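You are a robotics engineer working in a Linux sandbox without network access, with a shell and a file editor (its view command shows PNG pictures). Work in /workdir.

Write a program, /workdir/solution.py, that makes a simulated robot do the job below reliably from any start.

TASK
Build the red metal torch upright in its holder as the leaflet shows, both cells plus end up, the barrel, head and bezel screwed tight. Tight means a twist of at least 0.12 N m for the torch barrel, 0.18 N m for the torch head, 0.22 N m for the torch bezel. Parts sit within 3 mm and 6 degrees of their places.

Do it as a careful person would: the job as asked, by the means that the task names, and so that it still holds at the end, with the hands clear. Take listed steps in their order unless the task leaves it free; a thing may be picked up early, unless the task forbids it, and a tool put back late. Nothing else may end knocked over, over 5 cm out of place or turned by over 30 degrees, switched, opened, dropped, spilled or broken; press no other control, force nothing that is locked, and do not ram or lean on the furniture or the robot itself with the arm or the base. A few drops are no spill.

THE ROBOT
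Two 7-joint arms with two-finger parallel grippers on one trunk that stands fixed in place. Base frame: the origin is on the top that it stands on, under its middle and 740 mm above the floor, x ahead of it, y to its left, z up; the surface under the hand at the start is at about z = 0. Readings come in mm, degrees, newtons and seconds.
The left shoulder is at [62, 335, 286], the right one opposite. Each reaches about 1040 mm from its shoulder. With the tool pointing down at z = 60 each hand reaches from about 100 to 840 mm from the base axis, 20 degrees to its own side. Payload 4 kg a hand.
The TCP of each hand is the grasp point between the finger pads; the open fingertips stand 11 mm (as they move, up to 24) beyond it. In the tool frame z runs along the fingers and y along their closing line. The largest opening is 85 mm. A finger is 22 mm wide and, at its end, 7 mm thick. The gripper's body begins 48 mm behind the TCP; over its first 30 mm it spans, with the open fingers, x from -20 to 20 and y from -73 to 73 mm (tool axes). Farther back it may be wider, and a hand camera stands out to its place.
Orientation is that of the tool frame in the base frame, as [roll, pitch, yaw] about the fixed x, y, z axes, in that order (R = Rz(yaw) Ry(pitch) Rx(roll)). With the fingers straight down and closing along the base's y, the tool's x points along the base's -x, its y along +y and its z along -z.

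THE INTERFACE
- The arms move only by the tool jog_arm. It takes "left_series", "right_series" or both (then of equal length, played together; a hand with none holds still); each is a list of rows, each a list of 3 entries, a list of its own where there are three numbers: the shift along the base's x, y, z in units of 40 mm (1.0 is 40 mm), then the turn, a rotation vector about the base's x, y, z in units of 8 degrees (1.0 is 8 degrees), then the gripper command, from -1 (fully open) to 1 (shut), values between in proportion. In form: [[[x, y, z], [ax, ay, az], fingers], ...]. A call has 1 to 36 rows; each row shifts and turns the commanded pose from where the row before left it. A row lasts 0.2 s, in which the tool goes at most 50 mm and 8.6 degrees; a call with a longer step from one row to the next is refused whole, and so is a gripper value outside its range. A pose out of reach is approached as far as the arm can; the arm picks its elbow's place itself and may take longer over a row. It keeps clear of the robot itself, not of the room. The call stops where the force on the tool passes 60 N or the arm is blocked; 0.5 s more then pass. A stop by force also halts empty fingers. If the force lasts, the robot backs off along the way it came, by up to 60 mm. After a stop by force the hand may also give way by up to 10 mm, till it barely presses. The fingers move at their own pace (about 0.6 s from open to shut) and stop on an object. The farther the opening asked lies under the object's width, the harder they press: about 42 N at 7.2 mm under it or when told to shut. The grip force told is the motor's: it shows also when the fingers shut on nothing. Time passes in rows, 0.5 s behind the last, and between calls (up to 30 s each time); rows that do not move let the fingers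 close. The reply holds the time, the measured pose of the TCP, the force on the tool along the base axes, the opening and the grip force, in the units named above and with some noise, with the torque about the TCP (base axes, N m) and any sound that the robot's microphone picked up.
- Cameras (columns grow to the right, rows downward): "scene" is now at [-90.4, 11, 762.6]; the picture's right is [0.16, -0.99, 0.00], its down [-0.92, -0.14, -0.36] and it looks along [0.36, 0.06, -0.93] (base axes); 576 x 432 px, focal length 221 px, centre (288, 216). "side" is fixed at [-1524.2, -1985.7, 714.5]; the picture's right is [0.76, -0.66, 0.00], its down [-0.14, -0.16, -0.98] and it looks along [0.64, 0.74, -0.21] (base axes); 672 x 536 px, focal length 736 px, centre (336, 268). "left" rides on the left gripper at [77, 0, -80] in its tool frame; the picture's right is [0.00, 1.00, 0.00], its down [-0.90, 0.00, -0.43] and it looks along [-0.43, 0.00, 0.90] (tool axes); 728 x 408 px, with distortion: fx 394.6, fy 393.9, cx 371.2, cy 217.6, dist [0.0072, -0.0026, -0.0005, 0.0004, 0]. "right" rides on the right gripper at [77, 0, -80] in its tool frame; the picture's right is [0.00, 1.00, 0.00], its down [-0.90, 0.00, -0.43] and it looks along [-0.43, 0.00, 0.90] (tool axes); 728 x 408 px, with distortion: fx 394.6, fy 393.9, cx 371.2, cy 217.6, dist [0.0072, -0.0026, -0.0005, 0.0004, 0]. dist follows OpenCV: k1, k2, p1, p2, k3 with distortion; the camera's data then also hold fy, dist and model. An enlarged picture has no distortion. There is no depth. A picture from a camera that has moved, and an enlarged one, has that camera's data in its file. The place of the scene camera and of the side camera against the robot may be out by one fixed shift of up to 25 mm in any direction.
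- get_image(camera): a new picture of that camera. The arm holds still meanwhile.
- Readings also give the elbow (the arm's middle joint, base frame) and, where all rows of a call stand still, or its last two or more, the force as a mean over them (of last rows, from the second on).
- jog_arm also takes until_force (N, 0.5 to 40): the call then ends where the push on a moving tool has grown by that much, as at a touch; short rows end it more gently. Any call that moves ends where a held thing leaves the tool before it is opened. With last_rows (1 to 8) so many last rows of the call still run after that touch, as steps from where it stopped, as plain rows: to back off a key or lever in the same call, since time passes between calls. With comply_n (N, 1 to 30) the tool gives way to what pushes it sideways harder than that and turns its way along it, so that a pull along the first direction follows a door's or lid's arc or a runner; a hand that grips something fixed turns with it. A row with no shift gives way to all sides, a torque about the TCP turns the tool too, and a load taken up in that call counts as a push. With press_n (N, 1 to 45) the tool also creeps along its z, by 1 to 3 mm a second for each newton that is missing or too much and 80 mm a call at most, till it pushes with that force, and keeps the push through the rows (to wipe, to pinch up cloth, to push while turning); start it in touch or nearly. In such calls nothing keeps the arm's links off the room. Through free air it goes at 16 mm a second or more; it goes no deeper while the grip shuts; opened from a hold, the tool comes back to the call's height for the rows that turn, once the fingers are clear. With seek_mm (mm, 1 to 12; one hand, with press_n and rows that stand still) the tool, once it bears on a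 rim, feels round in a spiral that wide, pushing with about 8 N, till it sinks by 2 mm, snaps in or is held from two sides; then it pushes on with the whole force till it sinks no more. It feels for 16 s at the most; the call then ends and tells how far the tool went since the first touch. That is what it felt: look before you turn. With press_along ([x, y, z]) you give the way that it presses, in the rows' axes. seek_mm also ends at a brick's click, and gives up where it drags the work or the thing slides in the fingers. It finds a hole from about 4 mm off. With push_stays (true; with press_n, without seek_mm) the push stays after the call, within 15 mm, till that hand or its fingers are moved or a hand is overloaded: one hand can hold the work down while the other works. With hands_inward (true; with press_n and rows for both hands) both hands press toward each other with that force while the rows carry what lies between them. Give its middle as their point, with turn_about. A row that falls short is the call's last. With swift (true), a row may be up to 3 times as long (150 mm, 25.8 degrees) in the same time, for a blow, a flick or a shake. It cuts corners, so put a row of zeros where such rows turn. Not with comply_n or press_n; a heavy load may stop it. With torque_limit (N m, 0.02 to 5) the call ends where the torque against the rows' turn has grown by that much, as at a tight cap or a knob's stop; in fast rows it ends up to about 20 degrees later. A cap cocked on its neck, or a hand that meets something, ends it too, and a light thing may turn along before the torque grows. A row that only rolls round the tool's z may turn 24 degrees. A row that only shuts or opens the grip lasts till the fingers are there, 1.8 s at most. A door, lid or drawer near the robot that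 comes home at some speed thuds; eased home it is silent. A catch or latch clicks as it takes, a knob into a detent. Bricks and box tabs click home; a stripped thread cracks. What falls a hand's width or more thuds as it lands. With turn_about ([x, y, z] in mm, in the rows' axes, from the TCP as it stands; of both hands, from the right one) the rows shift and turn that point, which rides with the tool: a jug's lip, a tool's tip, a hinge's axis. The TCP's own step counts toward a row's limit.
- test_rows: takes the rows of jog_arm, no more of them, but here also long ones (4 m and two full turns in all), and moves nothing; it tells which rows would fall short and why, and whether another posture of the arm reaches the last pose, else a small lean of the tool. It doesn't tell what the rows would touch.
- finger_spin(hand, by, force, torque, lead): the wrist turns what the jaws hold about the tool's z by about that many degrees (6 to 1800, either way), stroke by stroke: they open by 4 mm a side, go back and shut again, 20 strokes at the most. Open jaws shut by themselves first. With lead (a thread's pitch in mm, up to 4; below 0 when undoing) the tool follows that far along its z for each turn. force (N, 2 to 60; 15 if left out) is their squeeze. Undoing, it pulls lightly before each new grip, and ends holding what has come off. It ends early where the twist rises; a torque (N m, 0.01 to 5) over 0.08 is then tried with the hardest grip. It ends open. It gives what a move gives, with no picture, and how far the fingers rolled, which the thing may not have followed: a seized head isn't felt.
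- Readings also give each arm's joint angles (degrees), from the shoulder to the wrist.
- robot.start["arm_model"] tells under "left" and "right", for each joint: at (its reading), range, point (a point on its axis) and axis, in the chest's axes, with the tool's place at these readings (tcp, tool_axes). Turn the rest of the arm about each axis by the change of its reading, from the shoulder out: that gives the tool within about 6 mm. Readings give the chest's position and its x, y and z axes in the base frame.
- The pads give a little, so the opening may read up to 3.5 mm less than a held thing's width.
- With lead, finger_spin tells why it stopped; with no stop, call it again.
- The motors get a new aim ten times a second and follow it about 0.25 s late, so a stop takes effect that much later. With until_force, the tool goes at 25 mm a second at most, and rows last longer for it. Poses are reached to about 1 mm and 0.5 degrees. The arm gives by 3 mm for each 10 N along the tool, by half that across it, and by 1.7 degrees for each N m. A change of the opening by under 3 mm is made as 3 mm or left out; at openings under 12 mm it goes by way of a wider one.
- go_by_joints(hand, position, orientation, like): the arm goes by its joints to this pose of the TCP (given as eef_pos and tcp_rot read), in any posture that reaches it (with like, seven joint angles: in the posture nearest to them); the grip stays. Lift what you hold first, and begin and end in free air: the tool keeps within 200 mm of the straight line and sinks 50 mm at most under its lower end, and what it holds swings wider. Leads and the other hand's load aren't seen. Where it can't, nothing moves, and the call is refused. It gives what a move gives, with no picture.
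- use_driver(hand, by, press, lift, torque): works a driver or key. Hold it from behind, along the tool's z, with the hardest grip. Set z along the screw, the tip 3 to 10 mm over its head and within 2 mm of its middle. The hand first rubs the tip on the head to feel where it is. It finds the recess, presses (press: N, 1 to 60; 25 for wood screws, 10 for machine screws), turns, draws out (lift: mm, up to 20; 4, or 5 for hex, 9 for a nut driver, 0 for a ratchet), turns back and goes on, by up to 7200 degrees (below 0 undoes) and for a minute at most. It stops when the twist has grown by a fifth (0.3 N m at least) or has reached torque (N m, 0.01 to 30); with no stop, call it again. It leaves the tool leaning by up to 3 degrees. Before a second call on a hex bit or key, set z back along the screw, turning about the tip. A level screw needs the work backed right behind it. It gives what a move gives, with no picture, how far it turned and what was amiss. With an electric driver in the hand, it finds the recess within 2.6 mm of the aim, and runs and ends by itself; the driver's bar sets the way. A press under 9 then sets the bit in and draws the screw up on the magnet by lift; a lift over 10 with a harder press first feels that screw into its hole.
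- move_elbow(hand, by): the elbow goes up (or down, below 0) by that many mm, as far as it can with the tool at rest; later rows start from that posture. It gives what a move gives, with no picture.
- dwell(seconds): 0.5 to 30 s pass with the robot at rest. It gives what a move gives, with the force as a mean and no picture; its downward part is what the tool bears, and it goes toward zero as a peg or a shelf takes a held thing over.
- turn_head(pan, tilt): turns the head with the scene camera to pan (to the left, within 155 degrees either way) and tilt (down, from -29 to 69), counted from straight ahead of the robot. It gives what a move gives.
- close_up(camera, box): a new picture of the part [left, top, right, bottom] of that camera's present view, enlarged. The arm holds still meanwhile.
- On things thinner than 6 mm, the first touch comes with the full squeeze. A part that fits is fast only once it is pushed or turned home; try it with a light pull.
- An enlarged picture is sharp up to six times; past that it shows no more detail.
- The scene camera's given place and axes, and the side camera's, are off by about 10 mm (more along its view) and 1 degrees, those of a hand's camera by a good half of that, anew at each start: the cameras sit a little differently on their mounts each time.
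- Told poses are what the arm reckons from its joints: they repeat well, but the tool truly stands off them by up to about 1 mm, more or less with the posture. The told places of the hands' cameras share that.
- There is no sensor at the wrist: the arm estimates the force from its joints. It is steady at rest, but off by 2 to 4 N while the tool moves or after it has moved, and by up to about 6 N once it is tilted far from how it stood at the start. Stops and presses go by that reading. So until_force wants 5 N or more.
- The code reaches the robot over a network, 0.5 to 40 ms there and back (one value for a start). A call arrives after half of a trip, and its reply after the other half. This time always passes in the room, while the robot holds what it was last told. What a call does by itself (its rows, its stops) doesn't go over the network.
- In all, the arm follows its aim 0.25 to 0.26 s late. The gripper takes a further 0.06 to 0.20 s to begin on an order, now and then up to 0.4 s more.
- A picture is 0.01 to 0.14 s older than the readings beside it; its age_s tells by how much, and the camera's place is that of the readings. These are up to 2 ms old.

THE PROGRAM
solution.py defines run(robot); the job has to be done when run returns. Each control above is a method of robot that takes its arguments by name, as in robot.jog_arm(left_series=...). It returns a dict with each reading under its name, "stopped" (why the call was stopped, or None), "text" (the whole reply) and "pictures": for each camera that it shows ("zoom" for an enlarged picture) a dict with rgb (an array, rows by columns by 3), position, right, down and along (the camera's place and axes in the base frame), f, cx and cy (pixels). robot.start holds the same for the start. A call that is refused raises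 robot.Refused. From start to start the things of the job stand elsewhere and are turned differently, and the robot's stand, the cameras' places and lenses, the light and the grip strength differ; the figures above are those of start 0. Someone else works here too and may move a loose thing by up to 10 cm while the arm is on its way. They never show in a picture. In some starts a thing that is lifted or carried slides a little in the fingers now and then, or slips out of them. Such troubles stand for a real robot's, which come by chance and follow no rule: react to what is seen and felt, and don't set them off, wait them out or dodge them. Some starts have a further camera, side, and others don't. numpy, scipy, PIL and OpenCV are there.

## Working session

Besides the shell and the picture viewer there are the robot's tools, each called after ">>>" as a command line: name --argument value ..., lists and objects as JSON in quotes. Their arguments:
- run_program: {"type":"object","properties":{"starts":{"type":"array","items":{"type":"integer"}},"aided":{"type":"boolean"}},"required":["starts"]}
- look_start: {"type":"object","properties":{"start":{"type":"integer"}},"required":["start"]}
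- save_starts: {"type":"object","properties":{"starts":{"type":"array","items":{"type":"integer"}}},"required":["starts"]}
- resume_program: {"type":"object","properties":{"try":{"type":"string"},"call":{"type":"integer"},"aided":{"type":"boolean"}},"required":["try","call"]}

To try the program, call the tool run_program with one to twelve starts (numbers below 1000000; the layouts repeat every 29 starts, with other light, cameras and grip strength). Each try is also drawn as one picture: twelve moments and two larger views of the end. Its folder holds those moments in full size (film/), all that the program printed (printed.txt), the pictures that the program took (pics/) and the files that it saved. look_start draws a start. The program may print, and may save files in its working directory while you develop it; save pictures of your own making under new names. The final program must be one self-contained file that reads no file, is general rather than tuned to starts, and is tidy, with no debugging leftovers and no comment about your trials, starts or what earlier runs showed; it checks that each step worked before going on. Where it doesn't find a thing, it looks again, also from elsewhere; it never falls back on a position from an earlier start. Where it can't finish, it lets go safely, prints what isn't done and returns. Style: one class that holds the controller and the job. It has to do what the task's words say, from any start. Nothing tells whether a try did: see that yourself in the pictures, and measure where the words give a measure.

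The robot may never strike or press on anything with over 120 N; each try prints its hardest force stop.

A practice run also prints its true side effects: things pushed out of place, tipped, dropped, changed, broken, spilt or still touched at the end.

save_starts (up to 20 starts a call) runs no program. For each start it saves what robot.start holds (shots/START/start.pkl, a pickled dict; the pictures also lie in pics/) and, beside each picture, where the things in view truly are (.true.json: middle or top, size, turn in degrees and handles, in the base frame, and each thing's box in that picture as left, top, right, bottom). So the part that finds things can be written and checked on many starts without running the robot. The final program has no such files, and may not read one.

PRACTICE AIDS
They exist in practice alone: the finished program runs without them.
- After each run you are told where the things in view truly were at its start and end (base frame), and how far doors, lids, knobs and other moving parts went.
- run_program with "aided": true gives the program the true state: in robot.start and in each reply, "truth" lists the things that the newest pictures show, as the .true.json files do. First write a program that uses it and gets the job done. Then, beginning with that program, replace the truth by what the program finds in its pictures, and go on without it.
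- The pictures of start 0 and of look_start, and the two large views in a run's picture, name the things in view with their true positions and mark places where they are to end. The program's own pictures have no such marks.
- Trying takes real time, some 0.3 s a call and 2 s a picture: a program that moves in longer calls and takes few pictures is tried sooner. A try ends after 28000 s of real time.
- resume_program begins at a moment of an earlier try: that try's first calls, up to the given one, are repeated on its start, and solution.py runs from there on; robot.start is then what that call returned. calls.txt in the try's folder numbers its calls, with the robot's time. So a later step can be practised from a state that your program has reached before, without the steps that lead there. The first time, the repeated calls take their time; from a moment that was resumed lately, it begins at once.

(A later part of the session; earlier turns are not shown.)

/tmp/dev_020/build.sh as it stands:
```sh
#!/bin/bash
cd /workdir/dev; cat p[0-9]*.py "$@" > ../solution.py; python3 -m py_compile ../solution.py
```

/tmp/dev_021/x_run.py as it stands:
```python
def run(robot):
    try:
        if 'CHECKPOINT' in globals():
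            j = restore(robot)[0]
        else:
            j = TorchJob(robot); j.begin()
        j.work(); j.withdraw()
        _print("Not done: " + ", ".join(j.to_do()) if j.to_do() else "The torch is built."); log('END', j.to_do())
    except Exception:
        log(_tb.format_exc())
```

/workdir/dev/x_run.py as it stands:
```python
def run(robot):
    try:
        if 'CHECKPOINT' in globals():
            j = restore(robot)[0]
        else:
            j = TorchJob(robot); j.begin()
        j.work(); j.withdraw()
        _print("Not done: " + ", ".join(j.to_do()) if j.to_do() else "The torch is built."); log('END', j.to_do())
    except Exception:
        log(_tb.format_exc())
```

```bash
cd /workdir/dev; wc -l p*.py; cat p6_job.py
```

```text
   10 p0_head.py
  163 p1_kin.py
   64 p2_pic.py
  255 p3_vis.py
  207 p3a_find.py
   94 p3b_grip.py
  412 p4_ctl.py
  220 p5_man.py
  412 p6_job.py
 1837 total
    # ------------------------------------------------------------ taking and putting

    def settle(self, hand, p, R):
        """Moves straight to the pose and corrects what is left."""
        for _ in range(3):
            if self.move(hand, p, R, 15):
                raise Setback("the %s hand was stopped on its way" % hand)
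            at, frame = self.pose(hand)
            if np.linalg.norm(at - p) < 0.3 and Rotation.from_matrix(R @ frame.T).magnitude() < 0.004:
                return

    def lower(self, hand, height, force=6.0, step=1.0):
        """Goes straight down till the TCP is at this height or the hand meets something; returns whether it did."""
        for again in range(4):
            before = self.pose(hand)[0][2]
            n = int(np.ceil((before - height) / step))
            if n < 1 or not self.jog(hand, [((height - before) / n * UP, np.zeros(3))] * n, until_force=force):
                return False
            if (again and before - self.pose(hand)[0][2] < 1.5) or (self.load[hand] and not self.holding(hand)):
                break
            step = min(step, 1.0)
        return True

    def rise(self, hand, height):
        """Goes straight up till the TCP is at this height."""
        for _ in range(3):
            p = self.pose(hand)[0]
            if p[2] > height - 1 or not self.move(hand, np.r_[p[:2], height], step=12):
                return

    def load_balls(self, hand):
        return filling(self.load[hand]) if self.load[hand] else None

    def holding(self, hand):
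        return self.width(hand) > self.opening[hand] + 1.5

    def close_in(self, hand, thing, grip, way, touch):
        """Looks at the thing from this approach and brings the open fingers down round it; returns that pose."""
        self.take_turn(hand)
        self.set_fingers(hand, way.opening)
        self.travel(hand, way.q)
        seen = self.measure(hand, thing, 10 if upright(thing) else 4)
        self.look_round(self.snap(hand))
        if not convincing(seen):
            thing.studied = False
            raise Setback("the %s is not where it was" % thing.name)
        thing.at, thing.R = np.r_[seen.at[:2], thing.at[2]], seen.R
        places, frames = tool_poses(thing, grip, azimuths(thing, grip))
        k = np.argmax((frames * way.R).sum((1, 2)))
        if self.descent_room(hand, self.joints(hand)[None], places[[k]], frames[[k]], np.array([way.hover]),
                             way.opening, touch, None)[0] < -2:
            raise Setback("there is less room round the %s than it seemed" % thing.name)
        p, R = places[k], frames[k]
        self.settle(hand, p + way.hover * UP, R)
        seen = self.measure(hand, thing, 3)
        if not convincing(seen) or apart(seen, thing) > 3:
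            thing.studied = False
            raise Setback("the %s has moved" % thing.name)
        if self.lower(hand, p[2], 8, 3) and self.pose(hand)[0][2] > p[2] + 2:
            self.rise(hand, p[2] + way.hover)
            thing.studied = False
            raise Setback("the fingers met something on their way to the %s" % thing.name)
        self.settle(hand, p, R)
        return p, R

    def take(self, thing, plan):
        hand, way = plan.hand, plan.pick
        p, R = self.close_in(hand, thing, plan.grip, way, plan.beside)
        self.set_fingers(hand, grip_opening(thing.name))
        log('gripped', thing.name, rd(self, hand))
        if not WIDTH[thing.name] - 3.2 < self.width(hand) < across(thing) + 2:
            self.set_fingers(hand, way.opening)
            self.rise(hand, p[2] + way.hover)
            thing.studied = False
            raise Setback("the %s does not sit in the fingers as it should" % thing.name)
        self.forget(thing)
        self.load[hand] = changed(into_frame(p, R, thing), grip=plan.grip, width=self.width(hand), origin=thing)
        self.load[hand].image = self.view_load(hand, self.load[hand], 1.5)
        self.rise(hand, p[2] + way.hover)
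        self.check_load(hand)

    def view_load(self, hand, expected, search):
        """The held part in the tool's frame as the camera shows it, sought that far from its expected pose."""
        p, R = self.pose(hand)
        seen = out_of_frame(p, R, expected)
        picture = self.snap(hand, on_axis(seen, 0.7), min(span(seen.name), 60) + 8)
        for reach in (search, 0):
            seen = fit_edges(picture, seen, [1.5, 0.7, 1.5, 0.3, 1.5, 0.3], reach, R)
        keep(picture, [seen])
        seen = into_frame(p, R, seen)
        log('   in hand', seen.at - expected.at, Rotation.from_matrix(seen.R @ expected.R.T).as_rotvec(degrees=True), 'fit %.2f' % seen.fit, self.width(hand))
        return seen

    def check_load(self, hand):
        """Makes sure that the held part has not slid in the fingers."""
        load = self.load[hand]
        if not self.holding(hand):
            raise Setback("the %s has slipped out of the fingers" % load.name)
        seen = self.view_load(hand, load.image, 0)
        shift, sight = on_axis(seen, 1) - on_axis(load.image, 1), unit(on_axis(seen, 1) - self.lens[hand].at)
        if (abs(self.width(hand) - load.width) > 1.5 or seen.fit < 0.75 * load.image.fit
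                or np.linalg.norm(np.cross(shift, sight)) > 2 or abs(shift @ sight) > 6):
            raise Setback("the %s has slid in the fingers" % load.name)

    def aligned(self, hand, goal):
        """The tool pose nearest to the present one that has the held part at the goal."""
        R, local = self.pose(hand)[1], self.load[hand]
        spins = goal.R @ turns(UP, np.arange(0, 360, 60 if local.name == "cap" else 0.5)) @ local.R.T
        R = spins[np.argmax((spins * R).sum((1, 2)))]
        return goal.at - R @ local.at, R

    def let_go(self, hand, way, height):
        """Opens the fingers and rises to this height."""
        self.last_seen[self.load[hand].name] = on_axis(self.held(hand), 0.5)
        self.load[hand] = None
        self.set_fingers(hand, way.opening)
        self.rise(hand, height)

    def put_on_bench(self, hand, goal, ways, margin=6):
        """Sets the held part down by touch, from this margin above the goal."""
        way = ways[self.travel_to_any(hand, [way.q for way in ways])]
        if margin < 10:
            self.check_load(hand)
        p, R = self.aligned(hand, goal)
        self.settle(hand, p + max(way.hover, margin) * UP, R)
        self.lower(hand, p[2] + margin, 6, 3) or self.lower(hand, p[2] - 4)
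        log('set down', goal.name, self.held(hand).at, rd(self, hand))
        if self.holding(hand):
            self.things.insert(0, thing_at(goal.name, goal.at, goal.R))
        self.let_go(hand, way, p[2] + max(way.hover, 45))

    def aim(self, step, plan):
        """Brings the held part over the torch; returns that approach and the goal as the camera shows it from there."""
        hand, ways = plan.hand, plan.puts
        guide = next(part for part in self.stack if part.name == step.guide)
        for _ in range(3):
            way = ways[self.travel_to_any(hand, [way.q for way in ways])]
            self.check_load(hand)
            seen = self.measure(hand, guide, 3)
            if convincing(seen) and apart(seen, guide) < 4:
                return way, thing_at(step.name, np.r_[seen.at[:2], step.let_go], seen.R if step.name == "cap" else np.eye(3))
            ways = [other for other in ways if other.R[:, 1] @ way.R[:, 1] < 0.9] or ways
        self.doubt_top()
        raise Setback("the %s is not seen in its place" % guide.name)

    def put_in_place(self, step, plan):
        """Sets the held part on the torch and lets it go there; returns where it should then rest."""
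        hand, (way, goal) = plan.hand, self.aim(step, plan)
        p, R = self.aligned(hand, goal)

        def stuck():
            self.lower(hand, p[2] - 3)
            log('lowered', step.name, self.held(hand).at, rd(self, hand))
            return self.pose(hand)[0][2] > p[2] + 2.5 and self.holding(hand)

        try:
            self.settle(hand, p + way.hover * UP, R)
            self.check_load(hand)
            self.settle(hand, p + (way.hover - 8) * UP, R)
            if stuck():
                self.jog(hand, [(np.zeros(3), np.zeros(3))] * 3, press_n=8, seek_mm=3, press_along=[0, 0, -1])
                log('sought', note(_J.reply), self.held(hand).at, rd(self, hand))
                if stuck():
                    raise Setback("the %s does not go into its place" % step.name)
            if step.name == "led":
                self.lower(hand, p[2] - 7, 12)
                log('pressed', self.held(hand).at, rd(self, hand))
        except Setback:
            self.rise(hand, p[2] + way.hover)
            raise
        self.let_go(hand, way, p[2] + way.hover)
        part = changed(goal, at=np.r_[goal.at[:2], step.rest], studied=False)
        self.things.insert(0, part)
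        self.travel(hand, way.q)
        return part

    def press_level(self, part):
        """Presses the high side of a part that is wedged askew in the torch, with an edge of the shut fingertips."""
        spot = changed(part, at=on_axis(part, 0.85) - 10 * unit(part.R[:, 2] * [1, 1, 0]), R=np.eye(3))
        for tilt, hand in ((tilt, hand) for tilt in (24, 12, 36, -24, 48) for hand in sorted(HANDS, key=self.parked)):
            edge = Record(tilt=tilt, pad=np.array([-11 * np.sign(tilt), 0, tip_length(0)]), height=0)
            ways = sorted(self.approaches(hand, edge, spot, [20], 0, self.stack + [part], False),
                          key=lambda way: way.cost + np.abs(way.q - self.joints(hand)).max() / 8)
            if ways:
                self.take_turn(hand)
                self.set_fingers(hand, 0)
                way = ways[self.travel_to_any(hand, [way.q for way in ways])]
                self.settle(hand, way.low + 10 * UP, way.R)
                self.lower(hand, way.low[2] - 10, 12)
                log('levelled', rd(self, hand), way.low, truth_of(self, part.name))
                self.rise(hand, way.low[2] + 35)
                part.studied = False
                return self.set_fingers(hand, 60)
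        raise Setback("no hand has room to press the %s level" % part.name)

    def free_hand(self, hand):
        """Sets down what the hand still holds, where there is room."""
        load, held = self.load[hand], self.held(hand)
        if not self.holding(hand):
            self.last_seen[load.name], self.load[hand] = on_axis(held, 0.5), None
            return
        places = sorted(self.free_places(held, span(load.name) + 20), key=lambda place: np.linalg.norm(place - held.at))
        goals = [resting(load.name, 0, 0, place) for place in places] + [load.origin]
        goals += [resting(load.name, 90, spin, place) for place in places for spin in range(0, 360, 45)]
        for goal in goals:
            ways = self.approaches(hand, load.grip, goal, [45], across(load.origin) + 7, [goal], False)
            if ways and apart(goal, self.holder) > 30:
                ways.sort(key=lambda way: way.cost + np.abs(way.q - self.joints(hand)).max() / 8)
                return self.put_on_bench(hand, goal, ways, 35)
        raise Setback("there is no room to set the %s down" % load.name)

    def free_hands(self):
        for hand in HANDS:
            if self.load[hand]:
                self.free_hand(hand)

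    # ------------------------------------------------------------ screwing

    def swing(self, hand, q, thing, sign, opening):
        """How far the hand can swing round the upright thing from each posture, against the clock if sign is 1."""
        arm, angle = self.arms[hand], np.zeros(len(q))
        p, R, _, _ = forward(arm, np.nan_to_num(q))
        for turn in turns(UP, sign * np.arange(10, 130, 10)):
            onward = follow(arm, q, thing.at + (p - thing.at) @ turn.T, turn @ R)
            clear = (self.clearance(hand, onward, opening, self.stack) > 0) & (np.abs(onward - q).max(1) < 25)
            q, angle = np.where(clear[:, None], onward, np.nan), angle + 10 * clear
        return angle

    def plan_strokes(self, thing):
        """The hand, grip and approach that leave most room to turn the thing."""
        plans, opening = [], WIDTH[thing.name] + 9
        for grip in turning_grips(thing.name):
            for hand in HANDS if not plans or grip.cost < min(plan.cost for plan in plans) else ():
                ways = self.approaches(hand, grip, thing, [30], opening, self.stack[::-1])
                if ways:
                    q, low, R = (np.array([getattr(way, field) for way in ways]) for field in ("q", "low", "R"))
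                    q = follow(self.arms[hand], q, low, R, 6)
                    room = np.minimum(sum(self.swing(hand, q, thing, sign, opening) for sign in (1, -1)), 180)
                    plans += [Record(hand=hand, grip=grip, way=way, room=angle, cost=grip.cost + way.cost + 6000 / angle - 33
                                     + np.abs(way.q - self.joints(hand)).max() / 12)
                              for way, angle in zip(ways, room) if angle >= 20]
        if not plans:
            raise Setback("no hand has room to turn the %s" % thing.name)
        return min(plans, key=lambda plan: plan.cost)

    def turn_round(self, hand, thing, angle, lead=0.0, **options):
        """Turns the hand about the thing's axis, against the clock for a positive angle; returns how far it came."""
        (p, R), n = self.pose(hand), int(np.ceil(abs(angle) / 8))
        self.jog(hand, [(lead * angle / 360 / n * UP, angle / n * UP)] * n if n else [],
                 turn_about=((thing.at - p) * [1, 1, 0]).tolist(), **options)
        return Rotation.from_matrix(self.pose(hand)[1] @ R.T).as_rotvec(degrees=True)[2]

    def stroke(self, plan, part, offset, R):
        """Turns the part on by one stroke, gripped as at this offset and turn; returns whether the twist ended it.

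        Near the thread's end the strokes are short, so that the pads don't slide far on a part that is tight."""
        hand, opening = plan.hand, plan.way.opening
        back, ahead = (self.swing(hand, self.joints(hand)[None], part, sign, opening)[0] for sign in (1, -1))
        if back + ahead < 20:
            raise Setback("the arm has no room left to turn the %s" % part.name)
        angle = min(back + ahead, np.clip(THREAD - 10 - part.turned, 40, 120))
        self.turn_round(hand, part, min(back, max(angle - min(ahead, 120 if part.turned else 60), 0)))
        frames = turns(UP, np.arange(360)) @ R
        turn = frames[np.argmax((frames * self.pose(hand)[1]).sum((1, 2)))] @ R.T
        self.settle(hand, part.at + turn @ offset, turn @ R)
        self.set_fingers(hand, 0)
        shut = rd(self, hand)  # dev
        if abs(self.width(hand) - WIDTH[part.name]) > 3.2:
            raise Setback("the %s does not sit in the fingers as it should" % part.name)
        before = min(part.turned, THREAD)
        limit = part.twist + (0.2 if part.turned + angle > THREAD else 0.3)
        part.turned -= self.turn_round(hand, part, -angle, LEAD, torque_limit=limit)
        part.at = part.at - (min(part.turned, THREAD) - before) * LEAD / 360 * UP
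        stiff = "torque" in (self.state["stopped"] or "")
        held = rd(self, hand), self.state['stopped']  # dev
        self.set_fingers(hand, opening)
        log('stroke', back, angle, part.turned, stiff, shut[-14:], held, stack_truth(self))
        return stiff

    def screw(self, part):
        """Turns the part down its thread till a twist well over what makes it tight has twice stopped the hand."""
        plan = self.plan_strokes(part)
        log('strokes', plan.hand, plan.grip.tilt, plan.room, plan.cost)
        try:
            p, R = self.close_in(plan.hand, part, plan.grip, plan.way, self.stack)
        except Setback:
            self.doubt_top()
            raise
        offset, ends, limit = p - part.at, [], max(part.turned, THREAD) + 240
        try:
            while sum(ends[-3:]) < (2 if part.turned > THREAD + 15 else 3):
                if part.turned > limit:
                    raise Setback("the %s does not get tight" % part.name)
                ends.append(self.stroke(plan, part, offset, R))
        finally:
            self.set_fingers(plan.hand, plan.way.opening)
            self.rise(plan.hand, p[2] + plan.way.hover)
        self.travel(plan.hand, plan.way.q)
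        rest = next(step.rest for step in STEPS if step.name == part.name)
        home = self.seat(part, rest - THREAD * LEAD / 360)
        seen = self.measure(plan.hand, part, 1.5, (1, 3, 3))
        log('home?', seen.at - home.at, lean_of(seen))
        if not (convincing(seen) and sits_at(seen, home)):
            seen = self.study(part, 6)
            if not (convincing(seen) and sits_at(seen, home)):
                raise Setback("the %s is tight but not seen down in its place" % part.name)
        part.at, part.twist = home.at, 0

    # ------------------------------------------------------------ the job

    def seat(self, step, height):
        return thing_at(step.name, self.holder.at + height * UP, self.holder.R)

    def doubt_top(self):
        """Counts the top part of the torch as loose again, to be studied, unless it is screwed on."""
        if self.stack[-1] is not self.holder and not self.stack[-1].turned:
            self.stack.pop().studied = False

    def make_room(self, thing):
        """Clears a loose part that stands near this one or near the holder out of the way."""
        def gap(other):
            return min(apart(other, thing), apart(other, self.holder))

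        near = [other for name in GRIP_HEIGHT for other in self.loose_parts(name) if other is not thing]
        for other in sorted((other for other in near if gap(other) < 130), key=gap):
            if not self.confirm(other):
                return
            places = [resting(other.name, 0, 0, place) for place in self.free_places(other, RADIUS[other.name] + 25)]
            plan = self.plan_carry(other, [place for place in places if gap(place) > 130])
            if plan:
                self.take(other, plan)
                return self.put_on_bench(plan.hand, plan.goal, plan.puts)
        thing.studied = False
        raise Setback("no hand can take the %s to its place" % thing.name)

    def advance(self, step):
        """Brings the step's part one move nearer to its place, and adds it to the torch once it is seen there."""
        thing, seat = self.find(step), self.seat(step, step.let_go)
        if not sits_at(thing, self.seat(step, step.rest)):
            if step.name == "led" and apart(thing, seat) < 4 and abs(thing.at[2] - seat.at[2]) < 3.5 and upright(thing):
                return self.press_level(thing)
            plan = self.plan_carry(thing, [seat], self.stack) if upright(thing) else None
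            plan = plan or self.plan_halfway(thing, seat, self.stack)
            if plan is None:
                return self.make_room(thing)
            log('plan', step.name, plan.hand, plan.grip.tilt, plan.grip.height, plan.cost, 'seat' if plan.goal is seat else plan.goal.at)
            self.take(thing, plan)
            if plan.goal is not seat:
                return self.put_on_bench(plan.hand, plan.goal, plan.puts)
            thing = self.put_in_place(step, plan)
            seen = self.measure(plan.hand, thing, 1.5, (1, 3, 3))
            log('in place?', step.name, seen.at - thing.at, truth_of(self, step.name))
            if not (convincing(seen) and sits_at(seen, thing)):
                if step.name == "cell" and not convincing(seen) and len(self.loose_parts("cell")) > 1:
                    self.forget(thing)
                return
        thing.at, thing.R = self.holder.at + step.rest * UP, self.holder.R
        thing.twist, thing.turned = step.twist, 0
        self.stack.append(thing)

    def begin(self):
        self.find_room()
        for hand in HANDS:
            self.rise(hand, self.pose(hand)[0][2] + 90)

    def find_holder(self):
        """Looks over the bench, and finds by the holder how the hands' cameras sit."""
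        self.survey()
        self.take_stock()
        if not self.named("holder"):
            raise Setback("the holder is nowhere to be seen")
        holder = self.named("holder")[0]
        for hand in HANDS[::-1]:
            self.calibrate(hand, holder)
            log('calibrated', hand, self.correction[hand], holder.at)
        self.take_stock()
        self.holder = changed(holder, twist=0, turned=0)
        self.things = [thing for thing in self.things if thing.name != "holder"] + [self.holder]
        self.stack = [self.holder]

    def to_do(self):
        """What is not done yet."""
        jobs = ["screwing the %s tight" % part.name for part in self.stack if part.twist]
        return jobs + ["fitting the " + step.name for step in STEPS[max(len(self.stack) - 1, 0):]]

    def work(self):
        """Does the next thing that is to be done, again and again; gives up after too many tries without headway."""
        tries, best = 0, -1
        while self.to_do() and tries < TRIES:
            try:
                self.free_hands()
                if not self.stack:
                    self.find_holder()
                elif self.stack[-1].twist:
                    self.screw(self.stack[-1])
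                else:
                    self.advance(STEPS[len(self.stack) - 1])
            except Setback as setback:
                print(setback)
                self.setbacks += 1
            tries, headway = tries + 1, sum(1 + (not part.twist) + min(part.turned / THREAD, 1) for part in self.stack)
            if headway > best:
                tries, best, self.setbacks = 0, headway, 0
            checkpoint(self, '%d' % _J.calls)

    def withdraw(self):
        """Sets down what is held and takes the hands away from the work."""
        for action in [self.free_hands] * 3 + [functools.partial(self.park, hand) for hand in HANDS]:
            try:
                action()
            except Setback as setback:
                print(setback)
```

```bash
cd /workdir/dev; cat x_dev.py; cat ../runs/024_start39/cp_173.txt | head -c 300; echo; cp ../runs/024_start39/cp_173.txt cp.txt; ./build.sh cp.txt x_dev.py x_tq.py x_run.py; grep -n "stroke " ../runs/024_start39/log.txt | head -3; ls ../runs/024_start39 | head -40
```

```text
# ---- dev hooks
import pickle as _pk, time as _tm, traceback as _tb, zlib as _zl, base64 as _b64
np.set_printoptions(precision=2, suppress=True, linewidth=170)
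_LOG = open('log.txt', 'w'); _J = Record(job=None, calls=0, kept=0)
def log(*a):
    _LOG.write('[%d %.0f] ' % (_J.calls, _J.job.state['clock'] if _J.job else 0) + ' '.join(('%.2f' % x if isinstance(x, float) else str(x)) for x in a) + '\n'); _LOG.flush()
_print = print
def print(*a):
    names = [n for n in GRIP_HEIGHT if ' %s ' % n in str(a[0]) + ' ']
    log('PRINT', *a, truth_of(_J.job, names[0]) if names else '')
def dump(name, obj):
    _pk.dump(obj, open(name + '.pkl', 'wb'))
def keep(picture, things, tag=()):
    _J.kept += 1
    dump('k%03d' % _J.kept, (picture, things, _J.calls, tag))
_call = TorchJob.call
def _counted(self, control, **a):
    _J.job = self; _J.calls += 1
    r = _call(self, control, **a); _J.reply = r
    if 'truth' in r: _J.truth = r['truth']
    odd = [l for l in r['text'].split('\n') if ('sound' in l or 'heard' in l or ('stopped' in l and 'as much as was asked' not in l))]
    if odd: log('!!', control, odd)
    return r
TorchJob.call = _counted
def checkpoint(j, label, **extra):
    d = {k: v for k, v in vars(j).items() if k not in ('robot', 'views', 'last')}
    if j.bulk is None: return
    d['bulk'] = j.bulk <= -CELL; d['state'] = {k: v for k, v in j.state.items() if k != 'pictures'}
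    d['lens'] = {h: changed(l, rgb=0 * l.rgb) for h, l in j.lens.items()}
    open('cp_%s.txt' % label, 'w').write('CHECKPOINT = %r\n' % _b64.b64encode(_zl.compress(_pk.dumps((d, extra, _J.calls)))))
    log('checkpoint', label)
def restore(robot):
    d, extra, _J.calls = _pk.loads(_zl.decompress(_b64.b64decode(CHECKPOINT)))
    j = TorchJob.__new__(TorchJob); vars(j).update(d); j.robot = robot; j.views = []; _J.job = j
    j.bulk = np.float32(ndimage.distance_transform_edt(~j.bulk, (CELL, CELL, 2 * CELL))) - CELL
    return j, Record(**extra)
SHORT={'barrel peg':'peg','led holder':'led','round cell':'cell','round lens':'lens','tail cap':'cap','torch barrel':'barrel','torch bezel':'bezel','torch head':'head','wide reflector':'reflector','holder':'holder'}
def from_truth(t):
    n=SHORT[t['name']]; c=np.array(t['centre'],float); R=turns(UP,t.get('yaw',0)+(30 if n=='cap' else 0))
    if t.get('tilt',0)>45:
        R=R@turns([0,1,0],t['tilt']); return Record(name=n,at=c-HEIGHT[n]/2*R[:,2],R=R)
    return Record(name=n,at=c*[1,1,0]+UP*t['foot_top_z'][0],R=R)
def rd(j, h):
    s = j.state
    return 'p %s F %s T %s w %.1f g %.1f' % (np.array(s[h + '_eef_pos']), np.array(s[h + '_wrist_force']), np.array(s[h + '_ft_torque']), s[h + '_grip_width'], s[h + '_grasp_force'])
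def note(r):
    return r['stopped'], [l for l in r['text'].split('\n') if not l.startswith(('left_', 'right_', 'chest', 'head', 'clock'))]
def truth_of(j, name):
    if 'truth' not in j.robot.start: return ''
    j.call('get_image', camera='scene')
    return [(t['centre'][:2], t['foot_top_z'][0], t['yaw'], t['tilt']) for t in _J.truth if SHORT.get(t['name']) == name]
def stack_truth(j):
    if 'truth' not in j.robot.start or j.stack[-1].turned < 940: return ''
    j.call('get_image', camera='scene')
    return [(SHORT[t['name']], t['foot_top_z'][0], t['yaw'], t['tilt']) for t in _J.truth if SHORT.get(t['name']) in ('cap', 'barrel', 'head', 'bezel') and t['foot_top_z'][0] > 5]
CHECKPOINT = b'eJzs3Ht4XGWdB/Ck6QXKrSzIg+hqRMWiJSRNm15EcqBAkJBwKwJiTJN00klJk5BMllIoVN22lI6CMGiLLg+goiyyeFl9EMWJCLu4gMvSxxuoVLyg0EfuKg8ie2bOTJpLSwaeNEn18/kjc+ac73nf97xz3pnT/vFbM/magw8qylqdmpmc0pNoSsRSmc1pPYnOrq7Y0lR9cnIitjKROvueSUVFLe2dLectLK2snFM2f3p7rDXRGIu1NnZ19iwsPbeiYkHZ/FmlR8wuL5s9q7RiXlVZZUOUS
45:[192 357] stroke 110.00 120.00 120.10 False  w 32.3 g 30.8 ('p [174.3 -19.5 144. ] F [-2.7 -1.8 -0.9] T [ 0.36 -0.3   0.07] w 32.3 g 30.6', None) 
46:[198 365] stroke 120.00 120.00 240.10 False  w 32.3 g 30.3 ('p [174.5 -19.2 144.2] F [-2.1 -1.7 -0.6] T [ 0.3  -0.36  0.09] w 32.3 g 30.5', None) 
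47:[205 374] stroke 120.00 120.00 360.10 False  w 32.0 g 30.7 ('p [175.1 -19.7 143. ] F [-1.9 -0.6  0.6] T [ 0.   -0.5   0.06] w 32.0 g 30.7', None) 
calls.txt
cp_100.txt
cp_139.txt
cp_173.txt
cp_270.txt
cp_305.txt
cp_343.txt
cp_379.txt
cp_413.txt
cp_506.txt
cp_539.txt
cp_576.txt
cp_609.txt
cp_67.txt
cp_706.txt
film
film.png
k001.pkl
k002.pkl
k003.pkl
k004.pkl
k005.pkl
k006.pkl
k007.pkl
k008.pkl
k009.pkl
k010.pkl
k011.pkl
k012.pkl
k013.pkl
k014.pkl
k015.pkl
k016.pkl
k017.pkl
k018.pkl
k019.pkl
k020.pkl
k021.pkl
k022.pkl
k023.pkl
```

>>> resume_program --try "024_start39" --call 173 --aided true

```text
start 39: the program ran to its end; ended at 1151 s after 817 calls; force stops 0; side effects: none; picture: runs/025_start39/film.png
truly, at the start (base frame, mm): tail cap middle [178.0, -149.0, 16.0], turned 69.0 degrees; round cell middle [125.0, 163.0, 25.0], turned -5.0 degrees; round cell middle [315.0, 120.0, 25.0], turned -109.0 degrees; led holder middle [93.0, 65.0, 7.0], turned 116.0 degrees; wide reflector middle [281.0, -65.0, 12.0], turned -118.0 degrees; round lens middle [320.0, -167.0, 5.0], turned 105.0 degrees; torch barrel middle [118.0, -134.0, 16.0], turned -158.0 degrees; torch head middle [284.0, 35.0, 21.0], turned -21.0 degrees; torch bezel middle [229.0, -266.0, 10.0], turned 52.0 degrees; leaflet middle [518.0, -25.0, 133.0], turned -90.0 degrees; lens carton middle [540.0, -370.0, 45.0], turned -93.0 degrees; leaflet middle [494.0, -720.0, 133.0], turned -90.0 degrees; burnt module middle [245.0, -560.0, 20.0], turned -70.0 degrees; thumb nut middle [175.0, -673.0, 123.0], turned -90.0 degrees; lantern hood middle [175.0, -720.0, 120.0], turned -90.0 degrees; lantern globe middle [175.0, -720.0, 78.0], turned -90.0 degrees
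truly, at the end (base frame, mm): tail cap middle [175.0, -20.0, 24.0], turned 27.0 degrees; round cell middle [174.0, -20.0, 114.0], turned -7.0 degrees; round cell middle [176.0, -20.0, 64.0], turned -109.0 degrees; led holder middle [176.0, -20.0, 147.0], turned 100.0 degrees; wide reflector middle [175.0, -20.0, 169.0], turned -119.0 degrees; round lens middle [175.0, -20.0, 180.0], turned 67.0 degrees; torch barrel middle [175.0, -20.0, 88.0], turned 12.0 degrees; torch head middle [175.0, -20.0, 156.0], turned -27.0 degrees; torch bezel middle [175.0, -20.0, 178.0], turned 11.0 degrees
The torch is built.
```

```bash
cd /workdir; grep EXP runs/025_start39/log.txt | cut -c1-200
```

```text
[252 450] EXP barrel p [174.3 -18.9 140.1] F [-4.2 -1.8  1.1] T [ 0.13 -0.5   0.01] w 32.0 g 30.3 [('cap', 8.0, 28.0, 0), ('barrel', 30.0, 59.0, 0)]
[254 451] EXP 1042.5 Tz 0.05 Fz 0.5 w 32.0 [('cap', 28.0), ('barrel', 56.0)]
[256 452] EXP 1045.7 Tz 0.02 Fz 0.7 w 32.0 [('cap', 28.0), ('barrel', 53.0)]
[258 452] EXP 1048.5 Tz 0.04 Fz 0.2 w 32.0 [('cap', 28.0), ('barrel', 50.0)]
[260 453] EXP 1051.6 Tz 0.05 Fz -0.1 w 32.0 [('cap', 28.0), ('barrel', 47.0)]
[262 454] EXP 1054.7 Tz 0.07 Fz -0.6 w 32.0 [('cap', 28.0), ('barrel', 44.0)]
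[264 454] EXP 1057.6 Tz -0.01 Fz -1.4 w 32.0 [('cap', 28.0), ('barrel', 41.0)]
[266 455] EXP 1060.7 Tz 0.03 Fz -1.6 w 32.0 [('cap', 28.0), ('barrel', 38.0)]
[268 456] EXP 1063.8 Tz 0.08 Fz -0.8 w 32.0 [('cap', 28.0), ('barrel', 35.0)]
[270 457] EXP 1066.4 Tz -0.01 Fz -1.2 w 32.0 [('cap', 28.0), ('barrel', 32.0)]
[272 458] EXP 1069.5 Tz 0.10 Fz -0.8 w 32.0 [('cap', 28.0), ('barrel', 29.0)]
[274 458] EXP 1072.3 Tz 0.10 Fz -0.1 w 32.0 [('cap', 28.0), ('barrel', 26.0)]
[276 459] EXP 1075.4 Tz 0.18 Fz -0.5 w 32.0 [('cap', 28.0), ('barrel', 23.0)]
[278 460] EXP 1078.5 Tz 0.23 Fz 1.3 w 32.0 [('cap', 28.0), ('barrel', 20.0)]
[280 460] EXP 1081.2 Tz 0.19 Fz 1.9 w 32.0 [('cap', 27.0), ('barrel', 17.0)]
[282 461] EXP 1084.2 Tz 0.18 Fz 0.7 w 32.0 [('cap', 27.0), ('barrel', 15.0)]
[284 462] EXP 1087.1 Tz 0.37 Fz 1.0 w 32.0 [('cap', 27.0), ('barrel', 12.0)]
[286 463] EXP 1090.1 Tz 0.45 Fz 0.6 w 32.0 [('cap', 27.0), ('barrel', 12.0)]
[288 463] EXP 1093.2 Tz 0.31 Fz 0.4 w 32.3 [('cap', 27.0), ('barrel', 12.0)]
[290 464] EXP 1096.3 Tz 0.23 Fz 1.4 w 32.3 [('cap', 27.0), ('barrel', 12.0)]
[292 465] EXP 1099.2 Tz 0.21 Fz 0.3 w 32.3 [('cap', 27.0), ('barrel', 12.0)]
[294 466] EXP 1102.4 Tz 0.20 Fz 0.6 w 32.3 [('cap', 27.0), ('barrel', 12.0)]
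[296 466] EXP 1105.7 Tz 0.16 Fz -1.0 w 32.3 [('cap', 27.0), ('barrel', 12.0)]
[298 467] EXP 1108.1 Tz 0.36 Fz -0.8 w 32.0 [('cap', 27.0), ('barrel', 12.0)]
[300 468] EXP 1111.0 Tz 0.38 Fz -0.3 w 32.0 [('cap', 27.0), ('barrel', 12.0)]
[302 468] EXP 1114.1 Tz 0.43 Fz 0.3 w 32.3 [('cap', 27.0), ('barrel', 12.0)]
[304 469] EXP 1117.0 Tz 0.35 Fz -0.6 w 32.3 [('cap', 27.0), ('barrel', 12.0)]
[306 470] EXP 1120.0 Tz 0.27 Fz -0.8 w 32.3 [('cap', 27.0), ('barrel', 12.0)]
[308 471] EXP 1123.2 Tz 0.23 Fz -0.5 w 32.3 [('cap', 27.0), ('barrel', 12.0)]
[310 471] EXP 1126.2 Tz 0.18 Fz -0.2 w 32.3 [('cap', 27.0), ('barrel', 12.0)]
[312 472] EXP 1129.6 Tz 0.08 Fz -1.2 w 32.3 [('cap', 27.0), ('barrel', 12.0)]
[314 473] EXP open p [175.4 -19.1 139.5] F [-1.8 -2.1 -1.2] T [ 0.34 -0.19  0.  ] w 42.2 g 0.0 [('cap', 8.0, 27.0, 0), ('barrel', 30.0, 12.0, 0)]
[317 475] EXP undo 1126.7 Tz 0.01 [('cap', 30.0), ('barrel', 15.0)]
[319 476] EXP undo 1124.0 Tz -0.14 [('cap', 33.0), ('barrel', 18.0)]
[321 476] EXP undo 1121.1 Tz -0.22 [('cap', 33.0), ('barrel', 21.0)]
[323 477] EXP undo 1118.2 Tz -0.19 [('cap', 33.0), ('barrel', 24.0)]
[325 478] EXP undo 1115.0 Tz -0.12 [('cap', 33.0), ('barrel', 27.0)]
[327 478] EXP undo 1112.0 Tz -0.12 [('cap', 33.0), ('barrel', 30.0)]
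[329 479] EXP undo 1109.1 Tz -0.09 [('cap', 33.0), ('barrel', 33.0)]
[331 480] EXP undo 1105.9 Tz -0.10 [('cap', 33.0), ('barrel', 36.0)]
[333 481] EXP undo 1103.1 Tz -0.05 [('cap', 33.0), ('barrel', 39.0)]
[335 482] EXP undo 1100.0 Tz 0.02 [('cap', 33.0), ('barrel', 42.0)]
[337 482] EXP undo 1096.6 Tz 0.06 [('cap', 33.0), ('barrel', 45.0)]
[339 483] EXP undo 1094.0 Tz 0.05 [('cap', 33.0), ('barrel', 48.0)]
[341 484] EXP undo 1090.8 Tz 0.03 [('cap', 33.0), ('barrel', 51.0)]
[343 484] EXP undo 1087.9 Tz -0.01 [('cap', 33.0), ('barrel', 54.0)]
[345 485] EXP redo 1093.7 Tz 0.05 [('cap', 27.0), ('barrel', 48.0)]
[347 486] EXP redo 1099.6 Tz -0.02 [('cap', 27.0), ('barrel', 42.0)]
[349 487] EXP redo 1105.6 Tz 0.09 [('cap', 27.0), ('barrel', 36.0)]
[351 487] EXP redo 1111.6 Tz 0.18 [('cap', 27.0), ('barrel', 30.0)]
[353 488] EXP redo 1117.5 Tz 0.18 [('cap', 27.0), ('barrel', 24.0)]
[355 489] EXP redo 1123.4 Tz 0.32 [('cap', 27.0), ('barrel', 19.0)]
[357 490] EXP redo 1129.3 Tz 0.35 [('cap', 27.0), ('barrel', 13.0)]
[359 490] EXP redo 1134.9 Tz 0.50 [('cap', 27.0), ('barrel', 12.0)]
[583 799] EXP head p [176.1 -20.  175.4] F [0.1 1.5 0.4] T [-0.14  0.06  0.06] w 45.1 g 29.9 [('cap', 8.0, 28.0, 0), ('barrel', 30.0, 14.0, 0), ('head', 135.0, 44.0, 0)]
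[585 800] EXP 1042.9 Tz -0.04 Fz 0.5 w 45.1 [('cap', 28.0), ('barrel', 13.0), ('head', 41.0)]
[587 800] EXP 1046.1 Tz -0.03 Fz -0.6 w 45.1 [('cap', 27.0), ('barrel', 13.0), ('head', 38.0)]
[589 801] EXP 1049.2 Tz 0.01 Fz 0.4 w 45.1 [('cap', 27.0), ('barrel', 13.0), ('head', 35.0)]
[591 802] EXP 1052.2 Tz 0.03 Fz -0.9 w 45.1 [('cap', 27.0), ('barrel', 13.0), ('head', 32.0)]
[593 802] EXP 1055.1 Tz 0.13 Fz 0.8 w 45.1 [('cap', 28.0), ('barrel', 13.0), ('head', 29.0)]
[595 803] EXP 1058.0 Tz 0.15 Fz 0.9 w 45.1 [('cap', 28.0), ('barrel', 13.0), ('head', 26.0)]
[597 804] EXP 1061.2 Tz 0.16 Fz 0.5 w 45.1 [('cap', 28.0), ('barrel', 13.0), ('head', 23.0)]
[599 804] EXP 1064.0 Tz -0.05 Fz 0.7 w 45.1 [('cap', 28.0), ('barrel', 13.0), ('head', 20.0)]
[601 805] EXP 1067.3 Tz 0.08 Fz 0.8 w 45.1 [('cap', 28.0), ('barrel', 13.0), ('head', 17.0)]
[603 806] EXP 1070.2 Tz -0.10 Fz 1.6 w 45.1 [('cap', 28.0), ('barrel', 13.0), ('head', 14.0)]
[605 807] EXP 1073.0 Tz 0.08 Fz 1.2 w 45.1 [('cap', 28.0), ('barrel', 13.0), ('head', 11.0)]
[607 808] EXP 1076.4 Tz 0.06 Fz -0.1 w 45.1 [('cap', 28.0), ('barrel', 13.0), ('head', 8.0)]
[609 808] EXP 1079.3 Tz 0.04 Fz 2.3 w 45.1 [('cap', 28.0), ('barrel', 13.0), ('head', 5.0)]
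[611 809] EXP 1082.1 Tz 0.03 Fz 0.5 w 45.1 [('cap', 28.0), ('barrel', 13.0), ('head', 2.0)]
[613 810] EXP 1085.4 Tz 0.15 Fz 1.5 w 45.1 [('cap', 28.0), ('barrel', 13.0), ('head', -1.0)]
[615 810] EXP 1088.1 Tz 0.09 Fz 0.1 w 45.1 [('cap', 28.0), ('barrel', 13.0), ('head', -4.0)]
[617 811] EXP 1090.8 Tz 0.19 Fz 0.6 w 45.1 [('cap', 28.0), ('barrel', 13.0), ('head', -6.0)]
[619 812] EXP 1093.9 Tz 0.22 Fz 0.0 w 45.1 [('cap', 28.0), ('barrel', 13.0), ('head', -9.0)]
[621 813] EXP 1096.5 Tz 0.38 Fz -1.6 w 44.8 [('cap', 28.0), ('barrel', 13.0), ('head', -11.0)]
[623 813] EXP 1099.4 Tz 0.47 Fz -0.9 w 44.8 [('cap', 28.0), ('barrel', 12.0), ('head', -13.0)]
[625 814] EXP 1102.4 Tz 0.43 Fz -0.8 w 45.1 [('cap', 28.0), ('barrel', 12.0), ('head', -16.0)]
[627 815] EXP 1105.2 Tz 0.64 Fz 0.9 w 45.1 [('cap', 28.0), ('barrel', 12.0), ('head', -18.0)]
[629 816] EXP 1108.0 Tz 0.71 Fz 0.0 w 45.1 [('cap', 27.0), ('barrel', 12.0), ('head', -20.0)]
[631 816] EXP 1111.1 Tz 0.68 Fz 1.4 w 45.4 [('cap', 27.0), ('barrel', 12.0), ('head', -22.0)]
[633 817] EXP 1114.4 Tz 0.57 Fz -0.4 w 46.1 [('cap', 27.0), ('barrel', 12.0), ('head', -22.0)]
[635 819] EXP 1117.5 Tz 0.43 Fz -0.6 w 46.4 [('cap', 27.0), ('barrel', 12.0), ('head', -22.0)]
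[637 820] EXP 1120.5 Tz 0.55 Fz -0.5 w 46.4 [('cap', 27.0), ('barrel', 12.0), ('head', -22.0)]
[639 820] EXP 1123.4 Tz 0.43 Fz 0.4 w 46.4 [('cap', 27.0), ('barrel', 12.0), ('head', -22.0)]
[641 821] EXP 1126.5 Tz 0.32 Fz 0.5 w 46.4 [('cap', 28.0), ('barrel', 12.0), ('head', -22.0)]
[643 822] EXP 1129.8 Tz 0.16 Fz 0.4 w 46.1 [('cap', 27.0), ('barrel', 12.0), ('head', -22.0)]
[645 823] EXP open p [176.1 -18.9 175.2] F [0.4 1.2 1.1] T [-0.25  0.18 -0.01] w 56.0 g 0.0 [('cap', 8.0, 28.0, 0), ('barrel', 30.0, 13.0, 0), ('head', 135.0, -22.0, 0)]
[648 826] EXP undo 1126.8 Tz -0.08 [('cap', 31.0), ('barrel', 16.0), ('head', -19.0)]
[650 826] EXP undo 1124.0 Tz -0.17 [('cap', 33.0), ('barrel', 18.0), ('head', -16.0)]
[652 827] EXP undo 1121.0 Tz -0.26 [('cap', 33.0), ('barrel', 21.0), ('head', -13.0)]
[654 828] EXP undo 1118.2 Tz -0.18 [('cap', 33.0), ('barrel', 24.0), ('head', -11.0)]
[656 828] EXP undo 1115.2 Tz -0.22 [('cap', 33.0), ('barrel', 27.0), ('head', -8.0)]
[658 829] EXP undo 1111.9 Tz -0.08 [('cap', 33.0), ('barrel', 30.0), ('head', -4.0)]
[660 830] EXP undo 1108.9 Tz -0.04 [('cap', 33.0), ('barrel', 33.0), ('head', -1.0)]
[662 831] EXP undo 1106.0 Tz -0.04 [('cap', 33.0), ('barrel', 36.0), ('head', 2.0)]
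[664 831] EXP undo 1102.9 Tz -0.06 [('cap', 33.0), ('barrel', 39.0), ('head', 5.0)]
[666 832] EXP undo 1099.9 Tz -0.05 [('cap', 33.0), ('barrel', 42.0), ('head', 8.0)]
[668 833] EXP undo 1096.8 Tz -0.13 [('cap', 32.0), ('barrel', 45.0), ('head', 11.0)]
[670 834] EXP undo 1093.6 Tz -0.17 [('cap', 32.0), ('barrel', 48.0), ('head', 14.0)]
[672 834] EXP undo 1090.8 Tz -0.12 [('cap', 32.0), ('barrel', 51.0), ('head', 17.0)]
[674 835] EXP undo 1087.9 Tz 0.03 [('cap', 32.0), ('barrel', 54.0), ('head', 20.0)]
[676 836] EXP redo 1093.5 Tz 0.07 [('cap', 32.0), ('barrel', 49.0), ('head', 14.0)]
[678 836] EXP redo 1099.4 Tz 0.09 [('cap', 30.0), ('barrel', 43.0), ('head', 8.0)]
[680 837] EXP redo 1105.4 Tz 0.05 [('cap', 29.0), ('barrel', 37.0), ('head', 2.0)]
[682 838] EXP redo 1111.3 Tz -0.07 [('cap', 28.0), ('barrel', 31.0), ('head', -4.0)]
[684 839] EXP redo 1117.2 Tz 0.14 [('cap', 28.0), ('barrel', 25.0), ('head', -10.0)]
[686 839] EXP redo 1123.1 Tz 0.04 [('cap', 28.0), ('barrel', 21.0), ('head', -13.0)]
[688 840] EXP redo 1129.5 Tz 0.04 [('cap', 27.0), ('barrel', 19.0), ('head', -16.0)]
[690 842] EXP redo 1135.2 Tz 0.20 [('cap', 27.0), ('barrel', 13.0), ('head', -21.0)]
[877 1096] EXP bezel p [174.5 -20.9 191. ] F [-1.8 -0.6  0.7] T [ 0.04 -0.09 -0.1 ] w 50.9 g 31.0 [('cap', 8.0, 28.0, 0), ('barrel', 30.0, 13.0, 0), ('head', 135.0, -21.0, 0), ('bezel', 168.0, 66.0, 0
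[879 1097] EXP 1043.6 Tz -0.08 Fz 0.6 w 50.9 [('cap', 27.0), ('barrel', 13.0), ('head', -21.0), ('bezel', 63.0)]
[881 1097] EXP 1046.4 Tz -0.04 Fz -0.2 w 50.9 [('cap', 27.0), ('barrel', 13.0), ('head', -21.0), ('bezel', 60.0)]
[883 1098] EXP 1049.4 Tz -0.07 Fz -0.1 w 50.9 [('cap', 27.0), ('barrel', 13.0), ('head', -21.0), ('bezel', 57.0)]
[885 1099] EXP 1052.4 Tz -0.03 Fz -0.4 w 50.9 [('cap', 27.0), ('barrel', 13.0), ('head', -21.0), ('bezel', 54.0)]
[887 1100] EXP 1055.6 Tz 0.02 Fz -2.1 w 50.9 [('cap', 27.0), ('barrel', 13.0), ('head', -21.0), ('bezel', 51.0)]
[889 1100] EXP 1058.3 Tz 0.10 Fz -1.7 w 50.9 [('cap', 27.0), ('barrel', 13.0), ('head', -21.0), ('bezel', 48.0)]
[891 1101] EXP 1061.5 Tz 0.10 Fz -0.9 w 50.9 [('cap', 27.0), ('barrel', 13.0), ('head', -21.0), ('bezel', 45.0)]
[893 1102] EXP 1064.6 Tz 0.05 Fz -0.2 w 50.9 [('cap', 27.0), ('barrel', 13.0), ('head', -21.0), ('bezel', 42.0)]
[895 1102] EXP 1067.4 Tz 0.00 Fz -0.6 w 50.9 [('cap', 27.0), ('barrel', 13.0), ('head', -21.0), ('bezel', 39.0)]
[897 1103] EXP 1070.2 Tz 0.18 Fz -0.2 w 50.9 [('cap', 27.0), ('barrel', 12.0), ('head', -22.0), ('bezel', 36.0)]
[899 1104] EXP 1072.4 Tz 0.72 Fz 0.7 w 50.9 [('cap', 27.0), ('barrel', 12.0), ('head', -23.0), ('bezel', 34.0)]
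[901 1105] EXP 1075.9 Tz 0.41 Fz -0.3 w 51.2 [('cap', 27.0), ('barrel', 12.0), ('head', -23.0), ('bezel', 33.0)]
[903 1105] EXP 1079.2 Tz 0.36 Fz -0.3 w 51.2 [('cap', 27.0), ('barrel', 12.0), ('head', -23.0), ('bezel', 32.0)]
[905 1106] EXP 1082.0 Tz 0.27 Fz -0.2 w 51.2 [('cap', 27.0), ('barrel', 12.0), ('head', -23.0), ('bezel', 32.0)]
[907 1107] EXP 1085.1 Tz 0.30 Fz 0.1 w 50.9 [('cap', 27.0), ('barrel', 12.0), ('head', -23.0), ('bezel', 31.0)]
[909 1108] EXP 1087.8 Tz 0.32 Fz -1.3 w 50.9 [('cap', 27.0), ('barrel', 12.0), ('head', -23.0), ('bezel', 31.0)]
[911 1108] EXP 1091.0 Tz 0.34 Fz -0.3 w 50.9 [('cap', 27.0), ('barrel', 12.0), ('head', -23.0), ('bezel', 28.0)]
[913 1109] EXP 1093.9 Tz 0.50 Fz 0.4 w 50.9 [('cap', 27.0), ('barrel', 12.0), ('head', -23.0), ('bezel', 28.0)]
[915 1110] EXP 1096.3 Tz 0.76 Fz 0.4 w 50.9 [('cap', 27.0), ('barrel', 12.0), ('head', -24.0), ('bezel', 26.0)]
[917 1110] EXP 1099.3 Tz 0.78 Fz 1.1 w 50.9 [('cap', 27.0), ('barrel', 12.0), ('head', -25.0), ('bezel', 24.0)]
[919 1111] EXP 1102.1 Tz 0.72 Fz 1.2 w 50.9 [('cap', 27.0), ('barrel', 12.0), ('head', -26.0), ('bezel', 22.0)]
[921 1112] EXP 1105.4 Tz 0.58 Fz 1.7 w 50.9 [('cap', 27.0), ('barrel', 12.0), ('head', -27.0), ('bezel', 20.0)]
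[923 1113] EXP 1108.5 Tz 0.59 Fz 0.7 w 50.9 [('cap', 27.0), ('barrel', 12.0), ('head', -27.0), ('bezel', 19.0)]
[925 1113] EXP 1111.7 Tz 0.44 Fz 0.3 w 51.2 [('cap', 27.0), ('barrel', 12.0), ('head', -27.0), ('bezel', 18.0)]
[927 1114] EXP 1114.8 Tz 0.44 Fz -0.7 w 51.2 [('cap', 27.0), ('barrel', 12.0), ('head', -27.0), ('bezel', 17.0)]
[929 1115] EXP 1118.0 Tz 0.36 Fz -0.5 w 51.2 [('cap', 27.0), ('barrel', 12.0), ('head', -27.0), ('bezel', 17.0)]
[931 1116] EXP 1120.9 Tz 0.33 Fz -1.1 w 51.2 [('cap', 27.0), ('barrel', 12.0), ('head', -27.0), ('bezel', 17.0)]
[933 1116] EXP 1124.4 Tz 0.15 Fz -1.1 w 50.9 [('cap', 27.0), ('barrel', 12.0), ('head', -27.0), ('bezel', 17.0)]
[935 1117] EXP 1126.6 Tz 0.44 Fz -0.9 w 50.6 [('cap', 27.0), ('barrel', 12.0), ('head', -27.0), ('bezel', 17.0)]
[937 1118] EXP 1129.5 Tz 0.65 Fz -1.1 w 50.6 [('cap', 27.0), ('barrel', 12.0), ('head', -27.0), ('bezel', 16.0)]
[939 1119] EXP open p [174.2 -21.1 191.2] F [-2.6 -0.8 -1.7] T [ 0.14 -0.31  0.02] w 60.5 g 0.0 [('cap', 8.0, 28.0, 0), ('barrel', 30.0, 12.0, 0), ('head', 135.0, -27.0, 0), ('bezel', 168.0, 16.0, 0)]
[942 1121] EXP undo 1126.7 Tz -0.01 [('cap', 30.0), ('barrel', 15.0), ('head', -24.0), ('bezel', 19.0)]
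[944 1122] EXP undo 1123.9 Tz -0.15 [('cap', 32.0), ('barrel', 17.0), ('head', -22.0), ('bezel', 22.0)]
[946 1122] EXP undo 1120.6 Tz -0.14 [('cap', 32.0), ('barrel', 17.0), ('head', -22.0), ('bezel', 25.0)]
[948 1123] EXP undo 1117.8 Tz -0.09 [('cap', 32.0), ('barrel', 17.0), ('head', -22.0), ('bezel', 28.0)]
[950 1124] EXP undo 1114.7 Tz -0.04 [('cap', 32.0), ('barrel', 17.0), ('head', -22.0), ('bezel', 31.0)]
[952 1125] EXP undo 1111.7 Tz 0.02 [('cap', 33.0), ('barrel', 17.0), ('head', -22.0), ('bezel', 34.0)]
[954 1126] EXP undo 1108.7 Tz 0.04 [('cap', 32.0), ('barrel', 17.0), ('head', -22.0), ('bezel', 37.0)]
[956 1126] EXP undo 1105.7 Tz 0.02 [('cap', 32.0), ('barrel', 17.0), ('head', -22.0), ('bezel', 40.0)]
[958 1127] EXP undo 1102.6 Tz 0.01 [('cap', 32.0), ('barrel', 17.0), ('head', -22.0), ('bezel', 43.0)]
[960 1128] EXP undo 1099.8 Tz 0.02 [('cap', 32.0), ('barrel', 17.0), ('head', -22.0), ('bezel', 46.0)]
[962 1129] EXP undo 1096.8 Tz -0.06 [('cap', 32.0), ('barrel', 17.0), ('head', -22.0), ('bezel', 49.0)]
[964 1129] EXP undo 1093.6 Tz -0.08 [('cap', 32.0), ('barrel', 17.0), ('head', -22.0), ('bezel', 52.0)]
[966 1130] EXP undo 1090.8 Tz -0.08 [('cap', 32.0), ('barrel', 17.0), ('head', -22.0), ('bezel', 55.0)]
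[968 1131] EXP undo 1087.8 Tz -0.05 [('cap', 32.0), ('barrel', 17.0), ('head', -22.0), ('bezel', 58.0)]
[970 1132] EXP redo 1093.4 Tz 0.02 [('cap', 28.0), ('barrel', 13.0), ('head', -27.0), ('bezel', 52.0)]
[972 1132] EXP redo 1099.6 Tz -0.09 [('cap', 28.0), ('barrel', 13.0), ('head', -27.0), ('bezel', 46.0)]
[974 1133] EXP redo 1105.3 Tz -0.12 [('cap', 28.0), ('barrel', 12.0), ('head', -27.0), ('bezel', 40.0)]
[976 1134] EXP redo 1111.6 Tz -0.02 [('cap', 28.0), ('barrel', 12.0), ('head', -27.0), ('bezel', 34.0)]
[978 1134] EXP redo 1117.5 Tz 0.09 [('cap', 28.0), ('barrel', 12.0), ('head', -27.0), ('bezel', 28.0)]
[980 1135] EXP redo 1123.2 Tz 0.13 [('cap', 27.0), ('barrel', 12.0), ('head', -27.0), ('bezel', 23.0)]
[982 1136] EXP redo 1129.3 Tz 0.22 [('cap', 28.0), ('barrel', 12.0), ('head', -27.0), ('bezel', 16.0)]
[984 1137] EXP redo 1135.1 Tz 0.34 [('cap', 27.0), ('barrel', 12.0), ('head', -27.0), ('bezel', 11.0)]
```

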